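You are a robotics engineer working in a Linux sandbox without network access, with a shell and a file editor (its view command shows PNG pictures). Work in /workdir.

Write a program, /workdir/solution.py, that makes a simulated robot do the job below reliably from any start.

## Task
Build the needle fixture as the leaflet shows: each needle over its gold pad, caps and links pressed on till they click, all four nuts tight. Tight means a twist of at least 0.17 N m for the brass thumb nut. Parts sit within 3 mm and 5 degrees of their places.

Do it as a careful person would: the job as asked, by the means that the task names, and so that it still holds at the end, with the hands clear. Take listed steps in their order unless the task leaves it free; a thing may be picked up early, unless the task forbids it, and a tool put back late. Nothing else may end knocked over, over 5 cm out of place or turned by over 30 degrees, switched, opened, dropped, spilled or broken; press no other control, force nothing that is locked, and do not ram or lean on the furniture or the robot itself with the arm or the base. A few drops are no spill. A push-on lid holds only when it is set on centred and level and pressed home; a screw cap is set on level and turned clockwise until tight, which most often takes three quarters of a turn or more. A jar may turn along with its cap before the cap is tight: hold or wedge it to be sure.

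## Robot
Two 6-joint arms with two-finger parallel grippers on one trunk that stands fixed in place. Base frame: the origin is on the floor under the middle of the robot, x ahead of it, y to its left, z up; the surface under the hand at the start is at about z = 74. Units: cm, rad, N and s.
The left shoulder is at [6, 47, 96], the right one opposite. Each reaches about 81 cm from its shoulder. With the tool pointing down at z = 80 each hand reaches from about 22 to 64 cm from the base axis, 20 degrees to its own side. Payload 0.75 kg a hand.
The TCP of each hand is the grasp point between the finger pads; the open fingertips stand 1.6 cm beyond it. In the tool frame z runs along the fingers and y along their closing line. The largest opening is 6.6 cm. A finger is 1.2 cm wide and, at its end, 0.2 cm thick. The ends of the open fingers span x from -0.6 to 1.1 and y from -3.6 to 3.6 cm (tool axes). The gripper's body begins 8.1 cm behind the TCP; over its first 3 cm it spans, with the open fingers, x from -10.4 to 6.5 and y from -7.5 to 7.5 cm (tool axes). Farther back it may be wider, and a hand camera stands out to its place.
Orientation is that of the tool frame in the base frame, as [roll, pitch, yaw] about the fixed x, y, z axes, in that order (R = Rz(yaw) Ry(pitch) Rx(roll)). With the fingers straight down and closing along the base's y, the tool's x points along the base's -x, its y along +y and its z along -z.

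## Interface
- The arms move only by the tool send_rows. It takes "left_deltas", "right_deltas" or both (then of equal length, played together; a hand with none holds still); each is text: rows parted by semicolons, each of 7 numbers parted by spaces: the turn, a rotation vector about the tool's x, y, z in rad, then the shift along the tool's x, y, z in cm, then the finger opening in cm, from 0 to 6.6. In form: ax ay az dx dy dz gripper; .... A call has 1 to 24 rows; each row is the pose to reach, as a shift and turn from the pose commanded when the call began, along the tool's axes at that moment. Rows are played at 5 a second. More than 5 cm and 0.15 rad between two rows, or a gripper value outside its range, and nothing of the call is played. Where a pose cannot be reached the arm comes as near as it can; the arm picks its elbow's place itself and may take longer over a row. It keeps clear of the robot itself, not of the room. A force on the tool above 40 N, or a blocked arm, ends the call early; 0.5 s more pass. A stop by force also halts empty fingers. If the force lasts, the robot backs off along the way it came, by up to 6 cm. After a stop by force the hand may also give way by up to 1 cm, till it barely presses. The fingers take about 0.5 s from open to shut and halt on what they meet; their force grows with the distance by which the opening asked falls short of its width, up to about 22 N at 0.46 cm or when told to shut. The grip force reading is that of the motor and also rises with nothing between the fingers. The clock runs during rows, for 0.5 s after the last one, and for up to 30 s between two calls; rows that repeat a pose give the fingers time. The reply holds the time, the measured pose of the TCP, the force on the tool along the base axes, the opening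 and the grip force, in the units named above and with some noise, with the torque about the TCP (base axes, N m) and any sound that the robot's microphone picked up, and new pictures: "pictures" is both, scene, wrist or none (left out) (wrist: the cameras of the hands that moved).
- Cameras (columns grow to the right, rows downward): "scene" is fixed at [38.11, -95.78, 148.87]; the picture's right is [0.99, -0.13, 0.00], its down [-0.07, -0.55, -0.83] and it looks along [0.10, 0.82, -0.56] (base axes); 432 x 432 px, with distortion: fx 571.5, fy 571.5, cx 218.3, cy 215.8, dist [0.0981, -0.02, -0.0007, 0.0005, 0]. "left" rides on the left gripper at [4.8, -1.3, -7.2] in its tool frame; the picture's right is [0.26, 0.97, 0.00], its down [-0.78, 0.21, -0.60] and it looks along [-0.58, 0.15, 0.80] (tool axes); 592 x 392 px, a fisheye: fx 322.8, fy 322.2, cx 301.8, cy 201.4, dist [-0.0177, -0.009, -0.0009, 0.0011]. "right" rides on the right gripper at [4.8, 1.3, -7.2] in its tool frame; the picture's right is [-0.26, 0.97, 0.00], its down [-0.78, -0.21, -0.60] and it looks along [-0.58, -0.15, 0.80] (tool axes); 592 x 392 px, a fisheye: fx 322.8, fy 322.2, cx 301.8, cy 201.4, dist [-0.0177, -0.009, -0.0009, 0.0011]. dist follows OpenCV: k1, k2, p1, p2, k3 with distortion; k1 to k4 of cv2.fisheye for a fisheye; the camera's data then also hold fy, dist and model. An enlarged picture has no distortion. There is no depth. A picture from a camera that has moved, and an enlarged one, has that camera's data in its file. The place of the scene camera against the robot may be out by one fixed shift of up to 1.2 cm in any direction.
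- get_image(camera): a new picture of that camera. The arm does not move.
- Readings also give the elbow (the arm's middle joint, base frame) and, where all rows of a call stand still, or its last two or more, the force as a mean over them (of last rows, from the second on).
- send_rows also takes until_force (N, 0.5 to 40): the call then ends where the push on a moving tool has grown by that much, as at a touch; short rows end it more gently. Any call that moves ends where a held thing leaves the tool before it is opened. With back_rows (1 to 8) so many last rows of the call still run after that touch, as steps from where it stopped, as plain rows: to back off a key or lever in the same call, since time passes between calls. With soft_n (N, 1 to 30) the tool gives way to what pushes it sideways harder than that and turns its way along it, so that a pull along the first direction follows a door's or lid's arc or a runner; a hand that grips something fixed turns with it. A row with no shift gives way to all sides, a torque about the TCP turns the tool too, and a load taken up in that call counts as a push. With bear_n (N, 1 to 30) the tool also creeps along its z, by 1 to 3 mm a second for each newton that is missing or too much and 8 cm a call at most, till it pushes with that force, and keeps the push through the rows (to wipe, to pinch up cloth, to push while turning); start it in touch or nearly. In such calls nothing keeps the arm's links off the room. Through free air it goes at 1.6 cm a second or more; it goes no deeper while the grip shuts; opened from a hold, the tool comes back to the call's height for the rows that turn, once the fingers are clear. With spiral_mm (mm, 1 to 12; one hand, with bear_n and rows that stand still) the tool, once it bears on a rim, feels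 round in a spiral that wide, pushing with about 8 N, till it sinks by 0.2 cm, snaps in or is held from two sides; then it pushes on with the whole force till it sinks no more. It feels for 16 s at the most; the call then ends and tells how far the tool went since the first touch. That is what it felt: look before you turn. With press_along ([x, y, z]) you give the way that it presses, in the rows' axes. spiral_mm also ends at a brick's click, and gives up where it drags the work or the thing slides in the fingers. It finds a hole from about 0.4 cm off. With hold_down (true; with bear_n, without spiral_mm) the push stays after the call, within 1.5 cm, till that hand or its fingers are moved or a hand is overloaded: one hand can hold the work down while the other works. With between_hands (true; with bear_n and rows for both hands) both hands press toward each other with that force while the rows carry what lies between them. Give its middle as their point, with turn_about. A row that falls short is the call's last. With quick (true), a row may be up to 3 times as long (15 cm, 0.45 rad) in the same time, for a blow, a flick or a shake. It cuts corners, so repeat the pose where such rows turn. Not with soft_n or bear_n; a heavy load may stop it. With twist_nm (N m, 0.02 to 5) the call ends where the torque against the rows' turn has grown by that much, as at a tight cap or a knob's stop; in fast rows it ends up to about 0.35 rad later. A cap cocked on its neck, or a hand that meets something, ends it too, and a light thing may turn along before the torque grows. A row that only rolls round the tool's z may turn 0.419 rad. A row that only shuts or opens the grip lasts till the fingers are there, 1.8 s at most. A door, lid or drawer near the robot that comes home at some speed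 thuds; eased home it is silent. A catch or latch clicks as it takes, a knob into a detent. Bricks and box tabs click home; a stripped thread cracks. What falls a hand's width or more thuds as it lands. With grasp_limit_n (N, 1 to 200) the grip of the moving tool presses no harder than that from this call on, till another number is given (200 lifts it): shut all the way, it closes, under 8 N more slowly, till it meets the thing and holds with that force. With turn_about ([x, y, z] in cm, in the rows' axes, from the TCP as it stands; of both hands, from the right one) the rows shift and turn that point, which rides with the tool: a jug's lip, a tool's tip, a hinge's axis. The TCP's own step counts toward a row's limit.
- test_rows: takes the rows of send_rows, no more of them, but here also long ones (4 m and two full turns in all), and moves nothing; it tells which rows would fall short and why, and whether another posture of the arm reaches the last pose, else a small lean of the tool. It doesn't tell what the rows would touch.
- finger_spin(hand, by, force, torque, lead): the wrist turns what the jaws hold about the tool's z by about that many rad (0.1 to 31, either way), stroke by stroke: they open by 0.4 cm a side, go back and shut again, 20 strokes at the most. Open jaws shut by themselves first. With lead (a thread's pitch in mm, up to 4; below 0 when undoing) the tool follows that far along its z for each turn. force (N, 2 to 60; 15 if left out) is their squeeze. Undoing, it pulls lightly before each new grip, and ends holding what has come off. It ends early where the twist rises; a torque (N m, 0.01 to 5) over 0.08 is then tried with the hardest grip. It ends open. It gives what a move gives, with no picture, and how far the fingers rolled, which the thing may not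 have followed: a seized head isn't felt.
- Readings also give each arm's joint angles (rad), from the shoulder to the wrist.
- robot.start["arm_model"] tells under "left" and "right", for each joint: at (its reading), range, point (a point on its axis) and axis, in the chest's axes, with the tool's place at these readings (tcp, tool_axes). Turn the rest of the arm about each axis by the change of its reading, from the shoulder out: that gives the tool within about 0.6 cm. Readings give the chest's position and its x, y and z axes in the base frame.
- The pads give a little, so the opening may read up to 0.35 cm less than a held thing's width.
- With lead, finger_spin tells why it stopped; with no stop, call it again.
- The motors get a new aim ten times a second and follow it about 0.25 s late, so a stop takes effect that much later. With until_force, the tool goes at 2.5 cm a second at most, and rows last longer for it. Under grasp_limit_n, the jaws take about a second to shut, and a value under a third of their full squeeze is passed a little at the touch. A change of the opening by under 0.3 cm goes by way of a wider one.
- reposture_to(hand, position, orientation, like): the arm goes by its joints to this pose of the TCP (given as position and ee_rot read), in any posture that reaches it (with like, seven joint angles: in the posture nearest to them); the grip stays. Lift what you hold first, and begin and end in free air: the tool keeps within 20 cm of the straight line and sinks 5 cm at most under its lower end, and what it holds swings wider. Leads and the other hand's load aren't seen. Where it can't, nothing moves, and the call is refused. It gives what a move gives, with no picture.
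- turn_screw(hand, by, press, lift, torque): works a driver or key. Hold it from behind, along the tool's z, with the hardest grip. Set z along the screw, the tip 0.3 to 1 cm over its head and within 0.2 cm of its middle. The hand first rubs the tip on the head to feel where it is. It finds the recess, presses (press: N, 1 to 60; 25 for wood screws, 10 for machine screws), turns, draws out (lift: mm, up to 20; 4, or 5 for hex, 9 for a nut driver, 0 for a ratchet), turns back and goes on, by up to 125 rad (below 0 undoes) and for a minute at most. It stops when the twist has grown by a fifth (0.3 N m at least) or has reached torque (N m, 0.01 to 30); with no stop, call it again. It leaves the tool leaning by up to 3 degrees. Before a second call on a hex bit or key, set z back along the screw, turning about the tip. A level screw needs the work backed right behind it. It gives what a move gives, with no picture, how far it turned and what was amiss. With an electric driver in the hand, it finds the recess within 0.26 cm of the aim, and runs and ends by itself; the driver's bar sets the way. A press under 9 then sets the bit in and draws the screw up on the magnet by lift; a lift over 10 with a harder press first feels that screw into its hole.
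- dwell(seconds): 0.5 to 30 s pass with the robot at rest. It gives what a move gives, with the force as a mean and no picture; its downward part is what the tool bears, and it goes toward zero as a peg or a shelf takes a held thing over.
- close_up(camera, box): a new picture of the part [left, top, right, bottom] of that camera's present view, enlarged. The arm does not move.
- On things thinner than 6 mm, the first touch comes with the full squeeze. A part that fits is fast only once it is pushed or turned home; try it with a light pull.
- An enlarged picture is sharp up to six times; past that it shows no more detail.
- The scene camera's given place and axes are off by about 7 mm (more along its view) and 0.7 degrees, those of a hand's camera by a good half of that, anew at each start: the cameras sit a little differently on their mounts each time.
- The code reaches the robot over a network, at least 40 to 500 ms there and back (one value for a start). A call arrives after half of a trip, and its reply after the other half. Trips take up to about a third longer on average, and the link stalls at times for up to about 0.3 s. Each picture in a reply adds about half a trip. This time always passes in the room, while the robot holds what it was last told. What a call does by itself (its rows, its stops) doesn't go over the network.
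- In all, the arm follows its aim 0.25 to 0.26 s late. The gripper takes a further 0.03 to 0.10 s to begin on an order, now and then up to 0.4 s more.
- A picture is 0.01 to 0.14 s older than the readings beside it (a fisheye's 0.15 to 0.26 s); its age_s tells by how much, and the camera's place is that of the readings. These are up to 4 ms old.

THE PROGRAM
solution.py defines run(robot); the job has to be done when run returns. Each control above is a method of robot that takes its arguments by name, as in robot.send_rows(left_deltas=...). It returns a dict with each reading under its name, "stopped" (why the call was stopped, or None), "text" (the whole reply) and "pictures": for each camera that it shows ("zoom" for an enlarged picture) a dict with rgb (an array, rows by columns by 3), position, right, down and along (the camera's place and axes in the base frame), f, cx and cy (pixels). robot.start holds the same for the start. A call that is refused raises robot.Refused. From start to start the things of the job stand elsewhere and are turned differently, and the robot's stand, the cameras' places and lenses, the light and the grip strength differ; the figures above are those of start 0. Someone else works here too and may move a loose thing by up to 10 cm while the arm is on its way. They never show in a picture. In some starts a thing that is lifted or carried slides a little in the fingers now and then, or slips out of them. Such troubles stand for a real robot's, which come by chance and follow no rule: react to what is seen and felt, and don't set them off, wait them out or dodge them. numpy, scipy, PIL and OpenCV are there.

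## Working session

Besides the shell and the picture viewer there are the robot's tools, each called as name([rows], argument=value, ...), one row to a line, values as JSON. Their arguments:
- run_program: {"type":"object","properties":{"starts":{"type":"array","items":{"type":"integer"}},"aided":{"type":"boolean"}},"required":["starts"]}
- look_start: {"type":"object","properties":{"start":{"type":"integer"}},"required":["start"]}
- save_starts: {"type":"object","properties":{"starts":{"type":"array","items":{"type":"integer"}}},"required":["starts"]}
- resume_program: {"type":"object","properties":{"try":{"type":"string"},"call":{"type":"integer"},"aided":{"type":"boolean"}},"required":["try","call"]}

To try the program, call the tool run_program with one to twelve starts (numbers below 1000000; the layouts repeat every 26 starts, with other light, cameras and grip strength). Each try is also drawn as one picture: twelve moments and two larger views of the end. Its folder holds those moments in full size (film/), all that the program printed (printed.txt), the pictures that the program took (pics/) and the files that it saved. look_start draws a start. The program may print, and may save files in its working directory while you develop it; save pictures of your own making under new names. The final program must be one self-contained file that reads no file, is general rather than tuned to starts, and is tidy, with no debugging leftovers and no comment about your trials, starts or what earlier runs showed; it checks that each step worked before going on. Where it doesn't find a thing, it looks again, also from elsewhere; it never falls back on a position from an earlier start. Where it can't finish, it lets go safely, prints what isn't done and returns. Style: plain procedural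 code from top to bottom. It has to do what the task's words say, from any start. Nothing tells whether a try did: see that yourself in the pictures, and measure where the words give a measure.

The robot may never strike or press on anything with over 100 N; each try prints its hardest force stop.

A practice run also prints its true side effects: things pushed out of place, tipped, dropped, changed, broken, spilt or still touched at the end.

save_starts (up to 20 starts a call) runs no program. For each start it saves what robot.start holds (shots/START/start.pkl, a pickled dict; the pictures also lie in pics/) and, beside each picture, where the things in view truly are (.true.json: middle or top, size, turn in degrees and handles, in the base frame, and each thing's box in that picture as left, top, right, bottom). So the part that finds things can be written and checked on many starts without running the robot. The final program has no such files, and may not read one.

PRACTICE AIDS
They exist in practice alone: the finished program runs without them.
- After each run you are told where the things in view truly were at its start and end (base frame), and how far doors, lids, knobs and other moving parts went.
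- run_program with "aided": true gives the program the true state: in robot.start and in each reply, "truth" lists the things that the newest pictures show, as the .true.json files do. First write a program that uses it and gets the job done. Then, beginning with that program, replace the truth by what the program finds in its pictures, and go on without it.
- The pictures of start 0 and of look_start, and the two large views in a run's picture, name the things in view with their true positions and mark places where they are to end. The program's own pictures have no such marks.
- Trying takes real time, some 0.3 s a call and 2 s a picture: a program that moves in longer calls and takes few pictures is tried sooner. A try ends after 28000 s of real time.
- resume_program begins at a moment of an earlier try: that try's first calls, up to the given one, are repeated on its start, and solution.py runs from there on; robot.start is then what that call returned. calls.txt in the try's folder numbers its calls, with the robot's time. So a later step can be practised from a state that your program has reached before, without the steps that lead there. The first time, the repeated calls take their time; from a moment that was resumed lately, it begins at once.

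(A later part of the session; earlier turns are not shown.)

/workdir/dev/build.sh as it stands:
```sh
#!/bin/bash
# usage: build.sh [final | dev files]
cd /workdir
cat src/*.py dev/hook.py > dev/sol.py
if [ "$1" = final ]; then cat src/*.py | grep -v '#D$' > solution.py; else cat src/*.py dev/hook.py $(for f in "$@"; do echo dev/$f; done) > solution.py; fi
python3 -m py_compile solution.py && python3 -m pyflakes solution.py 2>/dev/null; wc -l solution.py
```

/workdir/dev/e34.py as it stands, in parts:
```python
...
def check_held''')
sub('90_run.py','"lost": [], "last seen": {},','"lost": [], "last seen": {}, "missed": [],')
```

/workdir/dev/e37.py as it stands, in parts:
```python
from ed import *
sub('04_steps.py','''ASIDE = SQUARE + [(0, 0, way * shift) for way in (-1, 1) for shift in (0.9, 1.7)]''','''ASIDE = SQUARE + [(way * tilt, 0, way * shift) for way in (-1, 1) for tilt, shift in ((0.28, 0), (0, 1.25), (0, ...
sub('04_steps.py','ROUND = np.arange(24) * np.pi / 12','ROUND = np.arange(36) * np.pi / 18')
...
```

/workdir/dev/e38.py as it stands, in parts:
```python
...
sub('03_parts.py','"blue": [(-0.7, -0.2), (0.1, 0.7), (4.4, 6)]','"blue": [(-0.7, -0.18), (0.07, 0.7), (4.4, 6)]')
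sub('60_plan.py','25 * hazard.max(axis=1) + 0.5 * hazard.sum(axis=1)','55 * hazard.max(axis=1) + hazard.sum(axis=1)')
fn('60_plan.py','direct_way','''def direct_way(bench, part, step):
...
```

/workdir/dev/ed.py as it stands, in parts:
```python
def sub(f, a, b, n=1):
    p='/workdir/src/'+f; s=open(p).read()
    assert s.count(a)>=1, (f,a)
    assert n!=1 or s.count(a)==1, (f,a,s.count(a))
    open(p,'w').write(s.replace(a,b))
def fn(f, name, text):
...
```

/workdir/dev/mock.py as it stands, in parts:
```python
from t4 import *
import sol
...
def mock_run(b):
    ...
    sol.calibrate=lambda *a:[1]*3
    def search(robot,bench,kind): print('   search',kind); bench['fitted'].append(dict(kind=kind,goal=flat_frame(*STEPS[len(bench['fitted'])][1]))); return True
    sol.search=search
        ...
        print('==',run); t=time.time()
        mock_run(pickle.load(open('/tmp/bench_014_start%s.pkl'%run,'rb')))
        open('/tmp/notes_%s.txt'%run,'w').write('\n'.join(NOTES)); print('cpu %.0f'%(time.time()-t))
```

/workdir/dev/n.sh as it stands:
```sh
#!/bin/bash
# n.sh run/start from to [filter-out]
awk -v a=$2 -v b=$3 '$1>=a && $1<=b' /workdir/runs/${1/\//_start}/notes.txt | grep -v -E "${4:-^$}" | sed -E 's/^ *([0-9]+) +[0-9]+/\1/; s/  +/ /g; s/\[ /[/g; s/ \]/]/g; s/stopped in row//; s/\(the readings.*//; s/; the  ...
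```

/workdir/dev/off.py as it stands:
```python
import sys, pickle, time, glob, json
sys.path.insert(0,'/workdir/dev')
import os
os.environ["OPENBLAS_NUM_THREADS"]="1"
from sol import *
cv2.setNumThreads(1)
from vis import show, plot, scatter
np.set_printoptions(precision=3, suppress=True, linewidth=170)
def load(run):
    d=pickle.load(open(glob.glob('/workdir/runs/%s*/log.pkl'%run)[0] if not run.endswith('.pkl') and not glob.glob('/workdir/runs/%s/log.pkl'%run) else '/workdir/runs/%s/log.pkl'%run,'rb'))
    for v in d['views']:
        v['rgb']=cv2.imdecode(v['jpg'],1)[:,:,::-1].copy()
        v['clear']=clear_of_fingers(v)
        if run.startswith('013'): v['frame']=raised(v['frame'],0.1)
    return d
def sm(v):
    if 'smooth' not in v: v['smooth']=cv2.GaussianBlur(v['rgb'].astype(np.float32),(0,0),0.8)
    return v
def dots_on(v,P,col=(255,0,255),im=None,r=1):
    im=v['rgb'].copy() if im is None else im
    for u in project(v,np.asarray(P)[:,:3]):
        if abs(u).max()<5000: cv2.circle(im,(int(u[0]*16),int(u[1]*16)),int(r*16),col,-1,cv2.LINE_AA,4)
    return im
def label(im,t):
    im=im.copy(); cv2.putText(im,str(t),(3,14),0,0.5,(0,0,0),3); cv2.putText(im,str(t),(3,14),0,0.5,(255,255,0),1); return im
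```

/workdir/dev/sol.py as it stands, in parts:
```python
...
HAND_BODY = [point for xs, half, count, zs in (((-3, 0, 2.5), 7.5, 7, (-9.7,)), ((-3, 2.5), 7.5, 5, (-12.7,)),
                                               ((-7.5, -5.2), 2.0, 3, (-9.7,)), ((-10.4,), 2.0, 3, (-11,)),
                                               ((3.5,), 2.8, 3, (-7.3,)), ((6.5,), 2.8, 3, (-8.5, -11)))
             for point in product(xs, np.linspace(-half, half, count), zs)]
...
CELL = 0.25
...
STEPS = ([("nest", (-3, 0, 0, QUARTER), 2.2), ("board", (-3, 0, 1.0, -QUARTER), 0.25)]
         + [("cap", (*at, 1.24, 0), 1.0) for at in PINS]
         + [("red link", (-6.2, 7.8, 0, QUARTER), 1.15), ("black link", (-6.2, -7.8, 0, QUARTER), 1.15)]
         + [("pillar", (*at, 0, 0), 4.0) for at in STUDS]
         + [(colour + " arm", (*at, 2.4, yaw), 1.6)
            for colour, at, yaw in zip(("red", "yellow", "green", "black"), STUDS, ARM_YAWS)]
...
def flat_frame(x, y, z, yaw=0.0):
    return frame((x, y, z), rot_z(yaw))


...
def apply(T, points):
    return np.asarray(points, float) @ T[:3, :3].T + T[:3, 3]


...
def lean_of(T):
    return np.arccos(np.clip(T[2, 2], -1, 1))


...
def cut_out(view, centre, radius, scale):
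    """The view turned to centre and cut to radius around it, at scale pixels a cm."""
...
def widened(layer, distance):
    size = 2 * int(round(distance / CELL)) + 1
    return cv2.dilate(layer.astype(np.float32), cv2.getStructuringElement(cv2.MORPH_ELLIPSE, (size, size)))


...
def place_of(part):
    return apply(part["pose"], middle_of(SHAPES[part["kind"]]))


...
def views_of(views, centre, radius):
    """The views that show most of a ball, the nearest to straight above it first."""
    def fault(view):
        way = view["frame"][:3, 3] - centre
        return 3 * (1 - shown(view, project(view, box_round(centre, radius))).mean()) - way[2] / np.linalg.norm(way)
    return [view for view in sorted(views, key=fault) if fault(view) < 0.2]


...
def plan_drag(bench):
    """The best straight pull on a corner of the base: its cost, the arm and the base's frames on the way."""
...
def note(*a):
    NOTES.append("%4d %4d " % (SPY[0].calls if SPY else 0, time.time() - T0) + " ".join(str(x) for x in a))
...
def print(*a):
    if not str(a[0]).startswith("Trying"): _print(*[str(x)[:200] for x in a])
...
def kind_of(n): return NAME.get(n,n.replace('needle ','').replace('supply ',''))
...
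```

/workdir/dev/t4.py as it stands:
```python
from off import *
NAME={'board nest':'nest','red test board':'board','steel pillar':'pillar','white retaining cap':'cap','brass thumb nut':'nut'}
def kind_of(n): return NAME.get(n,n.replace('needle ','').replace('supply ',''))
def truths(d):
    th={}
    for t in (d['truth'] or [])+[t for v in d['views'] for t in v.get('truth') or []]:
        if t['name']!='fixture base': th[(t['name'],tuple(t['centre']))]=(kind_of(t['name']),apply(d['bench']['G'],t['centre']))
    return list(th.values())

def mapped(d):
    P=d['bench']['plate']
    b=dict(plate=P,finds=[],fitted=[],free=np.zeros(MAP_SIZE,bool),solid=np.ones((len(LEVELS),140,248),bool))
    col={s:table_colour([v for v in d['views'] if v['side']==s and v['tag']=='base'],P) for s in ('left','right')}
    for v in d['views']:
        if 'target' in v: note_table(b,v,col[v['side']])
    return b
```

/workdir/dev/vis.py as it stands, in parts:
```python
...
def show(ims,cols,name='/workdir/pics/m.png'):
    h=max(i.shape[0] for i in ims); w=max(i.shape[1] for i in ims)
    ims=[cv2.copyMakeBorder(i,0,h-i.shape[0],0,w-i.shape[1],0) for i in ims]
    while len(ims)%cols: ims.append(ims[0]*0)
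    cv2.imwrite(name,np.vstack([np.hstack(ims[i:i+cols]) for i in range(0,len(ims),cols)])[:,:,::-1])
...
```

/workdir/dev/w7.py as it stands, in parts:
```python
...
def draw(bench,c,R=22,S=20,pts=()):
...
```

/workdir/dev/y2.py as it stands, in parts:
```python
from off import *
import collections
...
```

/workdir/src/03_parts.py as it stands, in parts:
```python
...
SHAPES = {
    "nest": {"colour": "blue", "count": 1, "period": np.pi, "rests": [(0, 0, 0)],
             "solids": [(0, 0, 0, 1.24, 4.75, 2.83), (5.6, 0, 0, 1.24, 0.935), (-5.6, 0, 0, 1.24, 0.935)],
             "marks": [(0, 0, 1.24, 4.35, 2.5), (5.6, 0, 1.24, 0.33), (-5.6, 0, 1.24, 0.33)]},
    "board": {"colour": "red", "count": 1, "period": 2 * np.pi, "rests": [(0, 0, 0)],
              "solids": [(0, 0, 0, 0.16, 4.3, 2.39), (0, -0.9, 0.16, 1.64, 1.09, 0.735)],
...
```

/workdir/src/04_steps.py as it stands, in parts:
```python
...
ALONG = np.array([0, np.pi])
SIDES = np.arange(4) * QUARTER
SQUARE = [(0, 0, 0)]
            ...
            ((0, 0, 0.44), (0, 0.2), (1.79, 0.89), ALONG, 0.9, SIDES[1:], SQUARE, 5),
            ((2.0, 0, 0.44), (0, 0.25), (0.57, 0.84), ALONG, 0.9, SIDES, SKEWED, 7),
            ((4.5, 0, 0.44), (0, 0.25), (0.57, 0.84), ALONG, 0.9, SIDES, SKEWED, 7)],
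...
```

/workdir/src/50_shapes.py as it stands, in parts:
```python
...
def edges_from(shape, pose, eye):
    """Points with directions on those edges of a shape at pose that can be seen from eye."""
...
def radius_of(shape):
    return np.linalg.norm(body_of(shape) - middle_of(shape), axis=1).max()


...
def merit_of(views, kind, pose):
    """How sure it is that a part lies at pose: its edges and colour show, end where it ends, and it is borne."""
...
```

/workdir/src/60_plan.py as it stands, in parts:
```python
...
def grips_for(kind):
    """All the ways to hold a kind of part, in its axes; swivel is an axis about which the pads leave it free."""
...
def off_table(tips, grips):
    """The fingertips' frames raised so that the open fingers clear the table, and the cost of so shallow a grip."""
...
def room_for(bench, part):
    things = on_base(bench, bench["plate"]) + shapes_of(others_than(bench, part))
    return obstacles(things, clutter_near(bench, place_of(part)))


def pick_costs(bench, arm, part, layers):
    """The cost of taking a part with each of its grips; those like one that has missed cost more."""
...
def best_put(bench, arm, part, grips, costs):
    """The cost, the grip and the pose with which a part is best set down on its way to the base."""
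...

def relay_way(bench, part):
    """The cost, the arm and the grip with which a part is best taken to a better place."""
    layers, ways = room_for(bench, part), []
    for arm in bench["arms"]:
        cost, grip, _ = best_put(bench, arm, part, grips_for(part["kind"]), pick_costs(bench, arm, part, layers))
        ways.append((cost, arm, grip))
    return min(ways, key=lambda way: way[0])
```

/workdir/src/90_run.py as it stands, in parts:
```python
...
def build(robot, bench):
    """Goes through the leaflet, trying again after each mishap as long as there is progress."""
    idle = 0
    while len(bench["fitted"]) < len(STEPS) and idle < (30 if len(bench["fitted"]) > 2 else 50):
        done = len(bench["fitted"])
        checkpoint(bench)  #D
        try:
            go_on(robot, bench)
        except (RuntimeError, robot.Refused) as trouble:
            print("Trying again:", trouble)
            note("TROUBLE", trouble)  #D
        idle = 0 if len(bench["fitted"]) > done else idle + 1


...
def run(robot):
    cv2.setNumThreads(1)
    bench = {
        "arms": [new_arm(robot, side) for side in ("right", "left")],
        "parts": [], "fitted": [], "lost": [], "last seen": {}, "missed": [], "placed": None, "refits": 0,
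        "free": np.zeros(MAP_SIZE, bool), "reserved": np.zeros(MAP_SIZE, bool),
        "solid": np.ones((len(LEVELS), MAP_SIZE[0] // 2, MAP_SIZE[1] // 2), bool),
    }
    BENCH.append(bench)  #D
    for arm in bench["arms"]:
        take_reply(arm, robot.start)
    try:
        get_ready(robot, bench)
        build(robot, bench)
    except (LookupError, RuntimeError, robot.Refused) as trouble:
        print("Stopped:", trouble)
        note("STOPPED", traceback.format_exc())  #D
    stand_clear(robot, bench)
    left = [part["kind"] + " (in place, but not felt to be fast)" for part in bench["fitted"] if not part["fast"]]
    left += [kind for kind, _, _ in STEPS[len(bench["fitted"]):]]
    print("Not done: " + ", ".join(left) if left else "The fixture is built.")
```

```bash
cd /workdir/dev; python3 - <<'E'
s=open('mock.py').read()
s=s.replace("from t4 import *","from off import *")
s=s.replace("pickle.load(open('/tmp/bench_014_start%s.pkl'%run,'rb'))","pickle.load(open('/workdir/runs/023_start%s/log.pkl'%run,'rb'))['snap']['ready']")
s=s.replace("goal=flat_frame(*STEPS[len(bench['fitted'])][1])))","fast=True,goal=flat_frame(*STEPS[len(bench['fitted'])][1])))")
open('mock.py','w').write(s)
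E
(time python3 mock.py 2 7 2>&1 | tail -30) > /tmp/m1.txt 2>&1 & (time python3 mock.py 17 8 2>&1 | tail -30) > /tmp/m2.txt 2>&1; wait; cat /tmp/m1.txt /tmp/m2.txt; for s in 2 7 17 8; do echo == $s; grep -E "take|put|TROUBLE|drag plan|relay" /tmp/notes_$s.txt | sed -E 's/^ *[0-9]+ +[0-9]+ //; s/ +/ /g' | grep -v -E "cost [0-4]\.[0-9]$" | cut -c1-120 | head -40; done
```

```text
== 2
   search black link
fitted 18 sim time 1588 calls 651
cpu 135
== 7
   search green arm
   search green arm
fitted 18 sim time 1346 calls 555
cpu 96

real	3m52.709s
user	3m45.526s
sys	0m4.905s
fitted 18 sim time 1366 calls 570
cpu 115
== 8
   search yellow arm
Traceback (most recent call last):
  File "/workdir/dev/mock.py", line 72, in <module>
    mock_run(pickle.load(open('/workdir/runs/023_start%s/log.pkl'%run,'rb'))['snap']['ready'])
    ~~~~~~~~^^^^^^^^^^^^^^^^^^^^^^^^^^^^^^^^^^^^^^^^^^^^^^^^^^^^^^^^^^^^^^^^^^^^^^^^^^^^^^^^^^
  File "/workdir/dev/mock.py", line 66, in mock_run
    build(robot,b); stand_clear(robot,b)
    ~~~~~^^^^^^^^^
  File "/workdir/dev/sol.py", line 2373, in build
    go_on(robot, bench)
    ~~~~~^^^^^^^^^^^^^^
  File "/workdir/dev/sol.py", line 2359, in go_on
    bring_base(robot, bench)
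    ~~~~~~~~~~^^^^^^^^^^^^^^
  File "/workdir/dev/sol.py", line 2285, in bring_base
    relay(robot, bench, max(in_way, key=lambda part: radius_of(SHAPES[part["kind"]])))
    ~~~~~^^^^^^^^^^^^^^^^^^^^^^^^^^^^^^^^^^^^^^^^^^^^^^^^^^^^^^^^^^^^^^^^^^^^^^^^^^^^^
  File "/workdir/dev/sol.py", line 1912, in relay
    cost, arm, grip = relay_way(bench, part)
                      ~~~~~~~~~^^^^^^^^^^^^^
  File "/workdir/dev/sol.py", line 1729, in relay_way
    cost, grip, _ = best_put(bench, arm, part, grips_for(part["kind"]), pick_costs(bench, arm, part, layers))
                    ~~~~~~~~^^^^^^^^^^^^^^^^^^^^^^^^^^^^^^^^^^^^^^^^^^^^^^^^^^^^^^^^^^^^^^^^^^^^^^^^^^^^^^^^^
  File "/workdir/dev/sol.py", line 1698, in best_put
    shape, step = SHAPES[part["kind"]], next(step for step in STEPS[len(bench["fitted"]):] if step[0] == part["kind"])
                                        ~~~~^^^^^^^^^^^^^^^^^^^^^^^^^^^^^^^^^^^^^^^^^^^^^^^^^^^^^^^^^^^^^^^^^^^^^^^^^^
StopIteration

real	2m8.219s
user	2m4.188s
sys	0m2.466s
== 2
drag plan 7.8 right 21 [ 44.8 -17.6] -19 ['pillar', 'nut', 'nut']
drag plan 6.8 right 21 [ 44.8 -17.6] -19 ['pillar', 'nut']
drag plan 5.8 right 21 [ 44.8 -17.6] -19 ['pillar']
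drag plan 4.8 right 21 [ 44.8 -17.6] -19 []
relay cost 62.5
take black link left [39.1 6.9 74.5] lean 4 x 0.0 w 2.98 span 2.98 cost 6.0
put black link [40. 4.1 74.5] lean 90 cost 56.3
relay cost 10.3
take pillar right [ 70.9 -21.8 75.2] lean 34 x 0.0 w 1.58 span 1.58 cost 5.0
relay cost 28.9
take pillar right [ 73. -28.7 75.2] lean 43 x 0.0 w 1.58 span 1.58 cost 11.8
relay cost 5.8
relay cost 6.6
take nut right [ 65.4 -22.2 74.9] lean 26 x 0.0 w 2.38 span 2.38 cost 5.0
== 7
drag plan 6.7 right 20 [ 41.7 -14.3] -17 ['pillar', 'nut', 'green arm']
relay cost inf
TROUBLE no way to move the green arm
drag plan 5.7 right 20 [ 41.7 -14.3] -17 ['pillar', 'nut']
drag plan 4.7 right 20 [ 41.7 -14.3] -17 ['pillar']
drag plan 3.7 right 20 [ 41.7 -14.3] -17 []
relay cost 10.2
take red arm left [65.6 24.9 74.5] lean 26 x 0.0 w 1.79 span 1.79 cost 5.0
relay cost 7.0
take nut right [ 65.5 -17.8 74.9] lean 26 x 0.0 w 2.38 span 2.38 cost 5.0
relay cost 12.4
take nut right [ 70.8 -24.8 74.9] lean 52 x 0.0 w 2.38 span 2.38 cost 5.0
== 17
drag plan 4.7 right 7 [ 46.4 -20.1] -11 ['pillar', 'black link', 'yellow arm']
drag plan 3.7 right 7 [ 46.4 -20.1] -11 ['pillar', 'black link']
drag plan 2.7 right 7 [ 46.4 -20.1] -11 ['pillar']
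drag plan 1.7 right 7 [ 46.4 -20.1] -11 []
relay cost 7.7
take red arm left [55.3 7.3 74.5] lean 17 x 0.0 w 1.79 span 1.79 cost 5.0
relay cost 22.2
take black arm right [49.1 -1. 75. ] lean 21 x 2.0 w 0.84 span 0.84 cost 7.8
put black arm [ 31.8 -25.9 74.6] lean 40 cost 12.9
relay cost 6.2
take nut right [ 61.3 -17.2 74.9] lean 17 x 0.0 w 2.38 span 2.38 cost 5.0
== 8grep: /tmp/notes_8.txt: No such file or directory
```

```bash
cd /workdir/dev; W=150 ./n.sh 022/2 0 440 "dots|blotch|settle|sink|in hand|off|press|shut|at grip|seen|inspect" | head -50; echo; W=150 ./n.sh 022/7 0 330 "dots|blotch|settle|sink|in hand|off|press|shut|at grip|seen" | head -60;  W=250 ./n.sh 023/2 0 300 "dots|blotch"
```

```text
19 calibrated right 7 [60.2 -6.2]
34 calibrated left 7 [60.2 -6.2]
94 stock nest:0.77 board:0.92 cap:0.81 cap:0.78 pillar:0.90 pillar:0.90 pillar:0.84 pillar:0.84 nut:0.86 nut:0.85 nut:0.83 nut:0.82 red_link:0.71 blac
94 direct nest 6.0
94 take nest right [44.1 -7.1 74.6] lean 26 x -2.4 w 5.66 span 5.66 cost 0.6
120 check #43 0.74 [-0.03 -0.03 0.] [-0. -0. -0.] truth [-3. 0. 0.6]
120 FITTED nest True
120 direct board 2.9
120 take board right [39.3 -17.3 74.8] lean 26 x 0.0 w 1.47 span 1.47 cost 0.0
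135 wiggled [0.09 0.1 -0.06] w 1.40 F [16. 8. 0.] Mz 0.20 
140 check #47 0.90 [-0.03 -0.14 -0.01] [-0. 0. 0.1] truth [-3.1 0. 1.8]
140 FITTED board True
140 drag plan 7.6 right 21 [44.8 -17.6] -19 ['pillar', 'nut', 'nut']
140 relay cost 0.7
140 take nut right [47.3 -22.2 74.9] lean 0 x 0.0 w 2.38 span 2.38 cost 0.0
148 TROUBLE the fingers didn't get hold of the nut
148 drag plan 7.6 right 21 [44.8 -17.6] -19 ['pillar', 'nut', 'nut']
148 relay cost 0.7
148 take nut right [47.2 -22.2 74.9] lean 0 x 0.0 w 2.38 span 2.38 cost 0.0
151 TROUBLE the nut doesn't lie as it did
151 search nut 2
155 drag plan 7.6 right 21 [44.8 -17.6] -19 ['pillar', 'nut', 'nut']
155 relay cost 0.7
155 take nut right [58.2 -24.4 74.9] lean 0 x 0.0 w 2.38 span 2.38 cost 0.0
162 put nut [57.2 -29.5 74.] lean 0 cost 0.6
166 down [-0.12 0.01 0.03]
168 drag plan 6.6 right 21 [44.8 -17.6] -19 ['pillar', 'nut']
168 relay cost 0.6
168 take nut right [41.8 -27.5 74.9] lean 0 x 0.0 w 2.38 span 2.38 cost 0.0
175 put nut [52.8 -32.8 74.] lean 0 cost 0.7
178 down [-0.06 -0.04 0.03]
180 drag plan 5.6 right 21 [44.8 -17.6] -19 ['pillar']
180 relay cost 1.2
180 take pillar right [45.6 -18.1 75.2] lean 0 x 0.0 w 1.58 span 1.58 cost 0.0
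187 put pillar [36.8 -30.8 74.] lean 0 cost 1.2
190 down [-0.3 -0.13 -0.19]
192 drag plan 4.6 right 21 [44.8 -17.6] -19 []
192 pull 21 cost 0.9 lean 0 along 0.98
200 dragged [-0.93 -0.65 -0.43] w 1.09 F [14. 10. -0.] Mz -0.01 
201 dragged [-0.07 -0.08 -0.42] w 1.09 F [13. 9. -0.] Mz 0.06 
213 base at [45.2 -18.] -24 out -1.0
213 direct cap 0.9
213 take cap right [62.3 -29.4 74.8] lean 9 x 0.0 w 1.57 span 1.57 cost 0.0
233 heard: snap
236 FITTED cap True
236 direct cap inf
236 relay cost 2.1
236 take cap left [49.1 20.4 74.9] lean 9 x 0.0 w 1.57 span 1.57 cost 0.0
246 put cap [38.2 -4. 74.] lean 0 cost 1.9
250 down [-0.09 0.07 -0.]

19 calibrated right 7 [56.1 -2.8]
34 calibrated left 7 [56.1 -2.8]
75 inspect nest 0.56 -> 0.77 [42.4 -2.2 74.6] lean 0
82 inspect black link 0.61 -> 0.70 [40.4 8.6 75.5] lean 0
86 inspect red arm 0.80 -> 0.85 [65.6 25. 74.5] lean 9
90 inspect yellow arm 0.80 -> 0.80 [49.2 23.3 74.5] lean 10
94 inspect green arm 0.58 -> 0.61 [47.3 3.2 74.6] lean 88
98 inspect black arm 0.61 -> 0.69 [53.1 14.9 75.9] lean 1
98 stock nest:0.77 board:0.70 cap:0.74 cap:0.73 pillar:0.86 pillar:0.85 pillar:0.82 pillar:0.75 nut:0.83 nut:0.82 nut:0.80 nut:0.77 red_link:0.83 blac
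98 direct nest 5.4
98 take nest right [42.4 -2.2 74.6] lean 26 x -2.4 w 5.66 span 5.66 cost 0.6
126 check #46 0.71 [0.04 0.05 0.] [-0. 0. -0.] truth [-3. 0. 0.6]
126 FITTED nest True
126 direct board 2.3
126 take board right [40.2 -14.9 74.8] lean 26 x 0.0 w 1.47 span 1.47 cost 0.0
149 wiggled [0.04 0.19 -0.03] w 1.38 F [4. 4. -0.] Mz 0.03 
154 check #51 0.91 [-0.08 0.04 -0.01] [-0. -0. 0.] truth [-2.9 0.1 1.8]
154 FITTED board True
154 drag plan 6.7 right 20 [41.9 -14.3] -16 ['pillar', 'nut', 'green arm']
154 relay cost inf
154 TROUBLE no way to move the green arm
154 search green arm 2
165 inspect green arm 0.60 -> 0.62 [47.3 3.2 74.6] lean 88
165 drag plan 6.7 right 20 [41.9 -14.3] -16 ['pillar', 'nut', 'green arm']
165 relay cost inf
165 TROUBLE no way to move the green arm
165 search green arm 2
179 inspect green arm 0.60 -> 0.62 [47.3 3.2 74.6] lean 88
179 drag plan 6.7 right 20 [41.9 -14.3] -16 ['pillar', 'nut', 'green arm']
179 relay cost 90.3
179 take green arm left [47.3 3.2 74.6] lean 30 x 2.0 w 0.84 span 1.14 cost 17.8
186 put green arm [32. -8.4 74.9] lean 90 cost 69.1
190 down [-0.05 0.03 -0.08]
192 search green arm 2
203 inspect green arm 0.60 -> 0.75 [33. -5.2 74.6] lean 88
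203 drag plan 5.7 right 20 [41.9 -14.3] -16 ['pillar', 'nut']
203 relay cost 0.6
203 take nut right [45.1 -25. 74.9] lean 0 x 0.0 w 2.38 span 2.38 cost 0.0
210 put nut [49.5 -29.8 74.] lean 0 cost 0.6
213 down [-0.02 -0.07 0.05]
215 drag plan 4.7 right 20 [41.9 -14.3] -16 ['pillar']
215 relay cost 2.9
215 take pillar right [32.4 -20.7 75.2] lean 0 x 0.0 w 1.58 span 1.58 cost 0.0
222 put pillar [33.5 -26.5 74.] lean 0 cost 2.9
225 down [-0.16 -0.06 -0.]
227 drag plan 3.7 right 20 [41.9 -14.3] -16 []
227 pull 20 cost 0.7 lean 9 along 1.00
235 dragged [-1.16 -0.43 -0.44] w 1.05 F [13. 9. 1.] Mz -0.04 
236 dragged [-0.14 0.11 -0.45] w 1.05 F [11. 7. 1.] Mz -0.24 
248 base at [42.1 -14.5] -18 out -1.2
248 direct cap 0.3
248 take cap right [37.6 -28.5 74.9] lean 0 x 0.0 w 1.57 span 1.57 cost 0.0
264 heard: snap
267 FITTED cap True
267 direct cap 0.6
267 take cap right [35.6 3.3 74.9] lean 9 x 0.0 w 1.57 span 1.57 cost 0.0
287 heard: snap
290 FITTED cap True
290 direct red link 1.2
290 take red link left [38.4 23.7 75.5] lean 9 x 0.0 w 1.08 span 1.08 cost 0.0
19 calibrated right 7 [60.2 -6.3]
34 calibrated left 7 [60.2 -6.3]
92 inspect red arm 0.81 -> 0.83 [45.1 1.1 74.5] lean 9
96 inspect yellow arm 0.85 -> 0.86 [52.3 11.9 75.9] lean 3
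100 inspect green arm 0.83 -> 0.87 [37.7 20.2 74.5] lean 9
104 inspect black arm 0.62 -> 0.57 [59.7 10.5 75.7] lean 39
104 stock nest:0.76 board:0.91 cap:0.80 cap:0.78 pillar:0.89 pillar:0.89 pillar:0.84 pillar:0.83 nut:0.86 nut:0.85 nut:0.84 nut:0.83 red_link:0.68 black_link:0.69 red_arm:0.83 yellow_arm:0.86 green_arm:0.87 black_arm:0.57
```

```bash
cd /workdir/dev; cat > y4.py <<'E'
from off import *
# y4.py run kind : stock pose drawn on the nearest survey views
ims=[]
for arg in sys.argv[1:]:
    run,kind=arg.split(':'); kind=kind.replace('_',' '); run=run.replace('/','_start')
    d=load(run); b=d['snap']['ready']
    for t in d['truth']:
        if kind_of(t['name'])==kind: print(run,t['name'],t['centre'],t.get('yaw'),t.get('size'))
    for p in [p for p in b['parts'] if p['kind']==kind][:1]:
        print(place_of(p),np.degrees(lean_of(p['pose'])),p['merit'])
        vs=[v for v in d['views'] if ('target' in v or v['tag']=='inspect')]
        R=radius_of(SHAPES[kind])+1.2
        for v in views_of(vs,place_of(p),R-1)[:4]:
            c=cut_out(v,place_of(p),R,150/R); c['rgb']=c['rgb'].clip(0,255).astype(np.uint8)
            ims.append(label(dots_on(c,edges_from(SHAPES[kind],p['pose'],c['frame'][:3,3]))[:300,:300],'%s %d %s %.2f'%(run[2:],v['n'],v['tag'],merit_of([v],kind,p['pose']))))
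        while len(ims)%4: ims.append(np.zeros((300,300,3),np.uint8))
show(ims,4)
E
python3 y4.py 023/2:black_link 022/2:black_link 023/2:black_arm 023/7:green_arm
```

```text
[39.088  6.912 74.509] 89.98878766046442 0.6939924432507794
[39.058  7.007 74.503] 89.95956975805454 0.6199903156007243
023_start2 black needle arm [60.2, 10.2, 75.6] -69.0 [1.8, 9.0, 2.1]
[59.655 10.499 75.749] 38.84701900372652 0.5705595705933356
023_start7 green needle arm [46.5, 4.4, 74.6] 95.0 [1.8, 7.9, 2.1]
[47.31   3.141 74.611] 88.34972644779828 0.5901342982468927
```

View /workdir/pics/m.png

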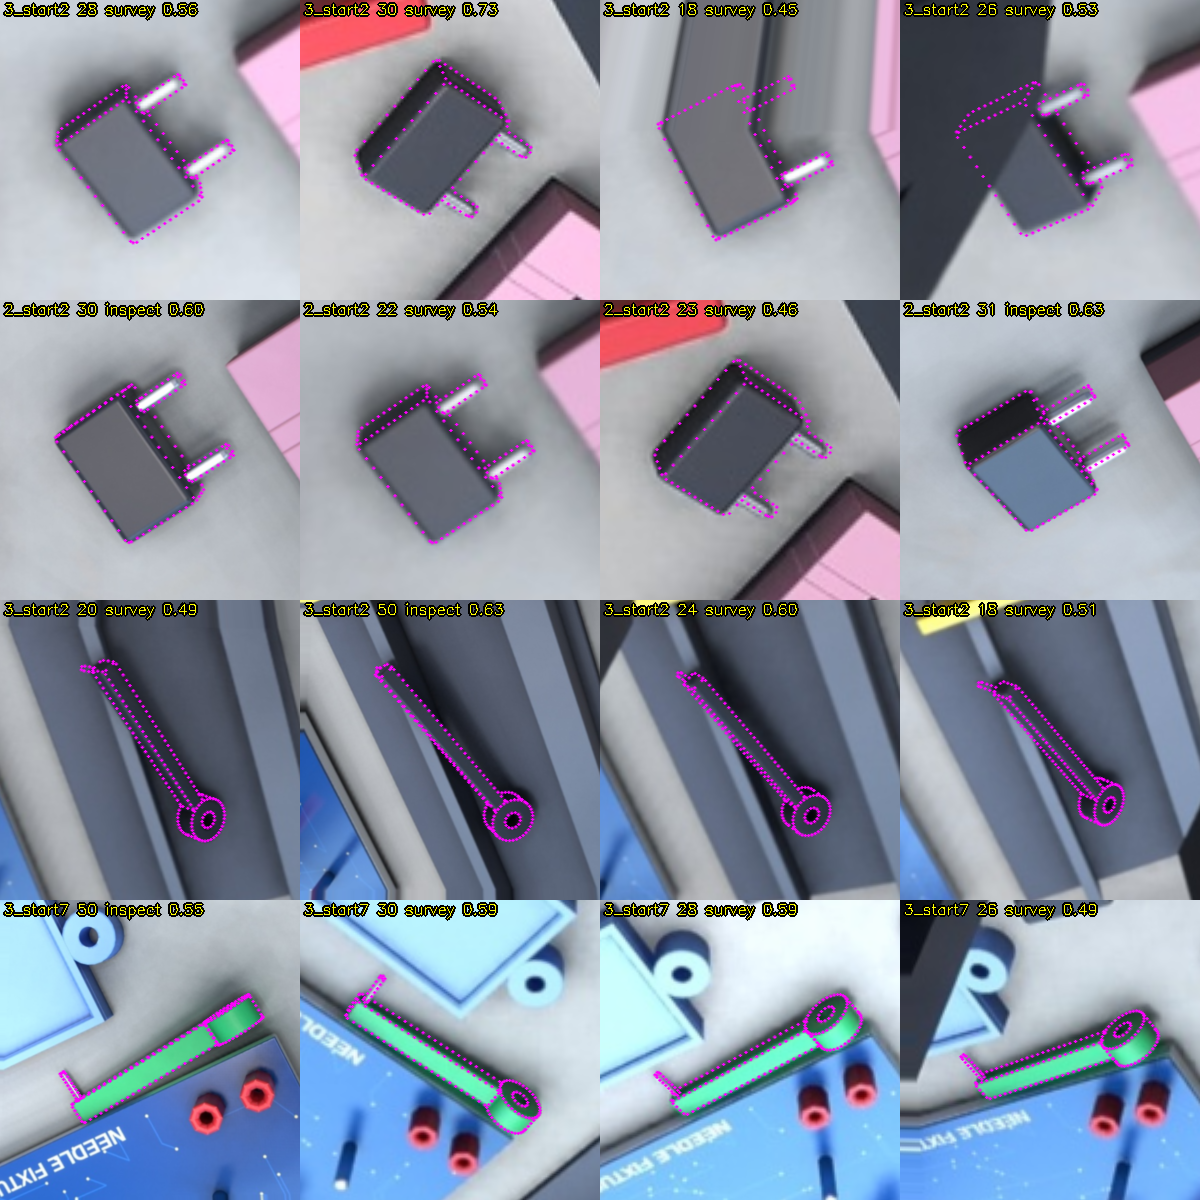

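```bash
cd /workdir/dev; W=150 ./n.sh 022/2 290 440 "dots|blotch|settle|sink|off|press|shut|at grip|seen" | grep -A12 -m1 "black link" | head -30; cat > e39.py <<'E'
from ed import *
sub('04_steps.py','''            ((2.0, 0, 0.44)''','''            ((0, 0, 0.44), (0, -0.35), (1.79, 0.89), ALONG, 0.5, SIDES[1::2], SQUARE, 13),
            ((2.0, 0, 0.44)''')
fn('60_plan.py','relay_way','''def relay_way(bench, part):
    """The cost, the arm and the grip with which a part is best taken to a better place, if need be with a tight squeeze."""
    layers, ways = room_for(bench, part), []
    for _ in range(3):
        for arm in bench["arms"]:
            cost, grip, _ = best_put(bench, arm, part, grips_for(part["kind"]), pick_costs(bench, arm, part, layers))
            ways.append((cost, arm, grip))
        if any(grip is not None for _, _, grip in ways):
            break
        layers[..., 0] = -widened(-layers[..., 0], CELL)
    return min(ways, key=lambda way: way[0])
''')
sub('60_plan.py','STEPS[len(bench["fitted"]):] if step[0]','STEPS[len(bench["fitted"]):] + STEPS if step[0]')
sub('90_run.py','except (RuntimeError, robot.Refused) as trouble:','except (RuntimeError, ValueError, robot.Refused) as trouble:',2)
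sub('90_run.py','except (LookupError, RuntimeError, robot.Refused) as trouble:','except (LookupError, RuntimeError, ValueError, robot.Refused) as trouble:')
sub('90_run.py','note("TROUBLE", trouble)  #D','note("TROUBLE", trouble, traceback.format_exc() if isinstance(trouble, ValueError) else "")  #D')
E
python3 e39.py; ./build.sh; cat > y5.py <<'E'
from off import *
for run,kind in (('023_start7','green arm'),('023_start2','black link'),('023_start2','black arm'),('023_start9','green arm')):
    b=pickle.load(open('/workdir/runs/%s/log.pkl'%run,'rb'))['snap']['ready']
    p=[p for p in b['parts'] if p['kind']==kind][0]; b['parts']=[q for q in b['parts'] if q['kind'] not in ('nest','board')]
    b['planned plate']=plan_drag(b)[2][-1]
    for i in range(2):
        t=time.time(); cost,arm,grip=relay_way(b,p); 
        c,_,pose=best_put(b,arm,p,np.array([grip]),np.zeros(1))
        print(run,kind,'%.1f'%cost,arm['side'],grip['touch'],grip['cost'],'lean %.0f'%np.degrees(np.pi-lean_of(p['pose']@grip['approach'])),'put %.1f lean %.0f'%(c,np.degrees(lean_of(pose))),'%.0fs'%(time.time()-t))
E
python3 y5.py
```

```text
307 direct black link inf
307 relay cost 10.4
307 take black link right [39.1 7. 74.5] lean 47 x 0.0 w 2.98 span 2.98 cost 6.0
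314 put black link [55.8 -22.5 74.] lean 0 cost 2.1
317 in hand #78 [0.73 0.76 0.63 0.63] w 2.88 [0.05 -0.02 0.43 -0. 0.6 0.]
318 down [0.04 -0.02 0.1]
320 direct black link 0.1
320 take black link right [55.7 -22.5 75.5] lean 0 x 0.0 w 1.08 span 1.08 cost 0.0
329 in hand #80 [0.46 0.61 0.6 0.57] w 1.00 [-0.19 -0.01 0.25 0. -0.1 0.]
336 in hand #81 [0.61 0.56 0.55 0.53] w 1.00 [-0.19 -0.01 0.25 0. -0.1 0.]
340 heard: snap
343 FITTED black link True
343 direct pillar 0.9
2497 solution.py
023_start7 green arm 28.6 left [0.   0.   0.44] 13.0 lean 5 put 12.6 lean 40 2s
023_start7 green arm 28.7 left [0.   0.   0.44] 13.0 lean 5 put 13.1 lean 40 1s
023_start2 black link 63.1 left [0.  0.  2.2] 6.0 lean 4 put 59.0 lean 90 1s
023_start2 black link 63.8 left [0.  0.  2.2] 6.0 lean 13 put 57.4 lean 90 1s
023_start2 black arm 8.4 left [0.   0.   0.55] 0.0 lean 38 put 3.3 lean 9 2s
023_start2 black arm 7.3 left [0.   0.   0.55] 0.0 lean 38 put 3.2 lean 9 1s
023_start9 green arm 14.2 left [2.   0.   0.44] 12.0 lean 11 put 1.3 lean 9 2s
023_start9 green arm 14.2 left [2.   0.   0.44] 12.0 lean 11 put 1.3 lean 9 2s
```

```bash
cd /workdir/dev; cat > y6.py <<'E'
from w7 import *
b=pickle.load(open('/workdir/runs/023_start2/log.pkl','rb'))['snap']['ready']
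p=[p for p in b['parts'] if p['kind']=='black link'][0]; b['parts']=[q for q in b['parts'] if q['kind'] not in ('nest','board')]
g=grips_for('black link'); layers=room_for(b,p); free=layers.copy(); free[...,3]=-1; none=np.full_like(layers,-1)
tips=off_table(p['pose']@g['approach'],g)[0]; ims=[]
sel=np.nonzero((g['frame'][:,2,2]<-0.6)&(tips[:,2,2]<-0.6))[0]
for arm in b['arms']:
    c,c0,c1=[pick_costs(b,arm,p,l) for l in (layers,free,none)]
    for i in sel:
        if np.isfinite(c1[i]):
            print(arm['side'],'%.1f %.1f %.1f'%(c[i],c0[i],c1[i]),'lean %.0f'%np.degrees(np.pi-lean_of(tips[i])),tips[i][:3,0].round(2),g['opening'][i])
            if len(ims)<4 and g['opening'][i]>4: ims.append(draw(b,place_of(p),pts=apply(tips[i],np.r_[HAND_BODY,[[0,0,0]]]),R=16,S=14))
show(ims,2)
E
python3 y6.py
```

```text
right inf inf 7.8 lean 38 [ 0.02 -0.78 -0.62] 4.58
right inf inf 8.6 lean 38 [ 0.02 -0.78 -0.62] 3.7800000000000002
right inf inf 8.3 lean 47 [ 0.02 -0.68 -0.73] 4.58
right inf inf 9.1 lean 47 [ 0.02 -0.68 -0.73] 3.7800000000000002
right inf inf 7.8 lean 38 [-0.02  0.78  0.62] 4.58
right inf inf 8.6 lean 38 [-0.02  0.78  0.62] 3.7800000000000002
```

View /workdir/pics/m.png

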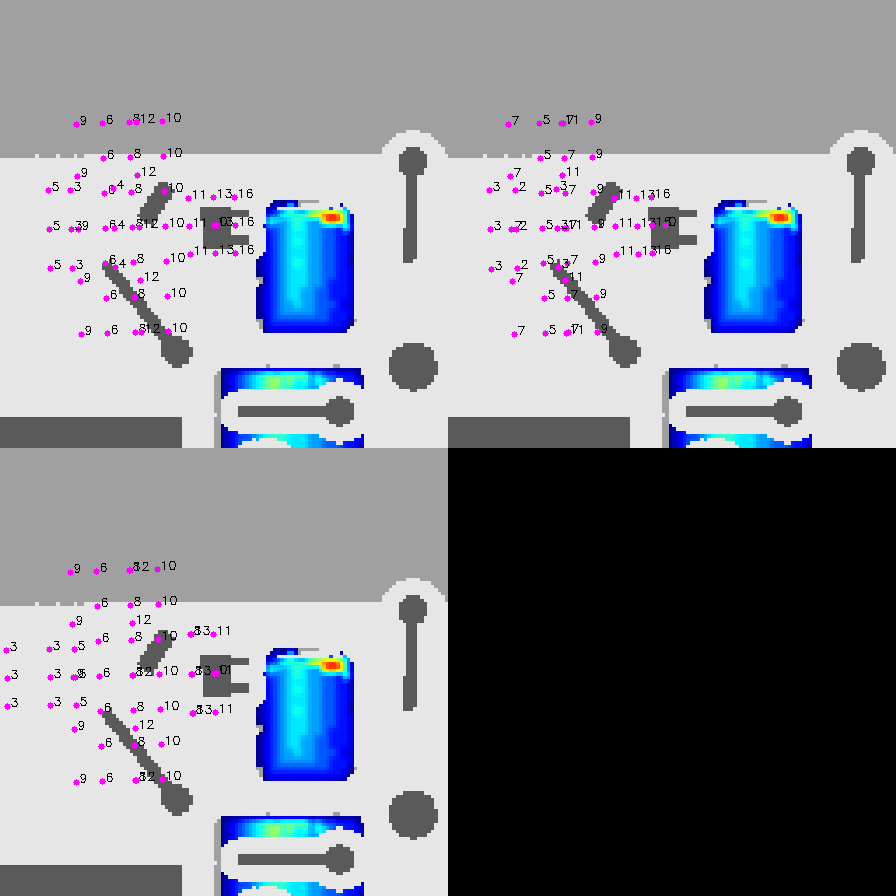

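```bash
cd /workdir; tail -qn1 runs/02[23]_start*/printed.txt; free -m; dev/build.sh
```

```text
troubles 3 cpu 217 wall 3203 MB 188
troubles 1 cpu 237 wall 3510 MB 193
troubles 0 cpu 201 wall 3081 MB 189
troubles 5 cpu 485 wall 2819 MB 202
troubles 24 cpu 220 wall 2029 MB 185
troubles 3 cpu 287 wall 2352 MB 219
troubles 26 cpu 294 wall 3563 MB 190
troubles 25 cpu 281 wall 2457 MB 183
troubles 0 cpu 86 wall 599 MB 200
troubles 0 cpu 96 wall 693 MB 203
troubles 0 cpu 224 wall 862 MB 203
troubles 0 cpu 77 wall 481 MB 190
troubles 0 cpu 78 wall 430 MB 190
troubles 0 cpu 85 wall 496 MB 189
troubles 0 cpu 99 wall 508 MB 189
troubles 0 cpu 76 wall 453 MB 190
               total        used        free      shared  buff/cache   available
Mem:            3987         354        3263          13         604        3632
Swap:              0           0           0
2497 solution.py
```

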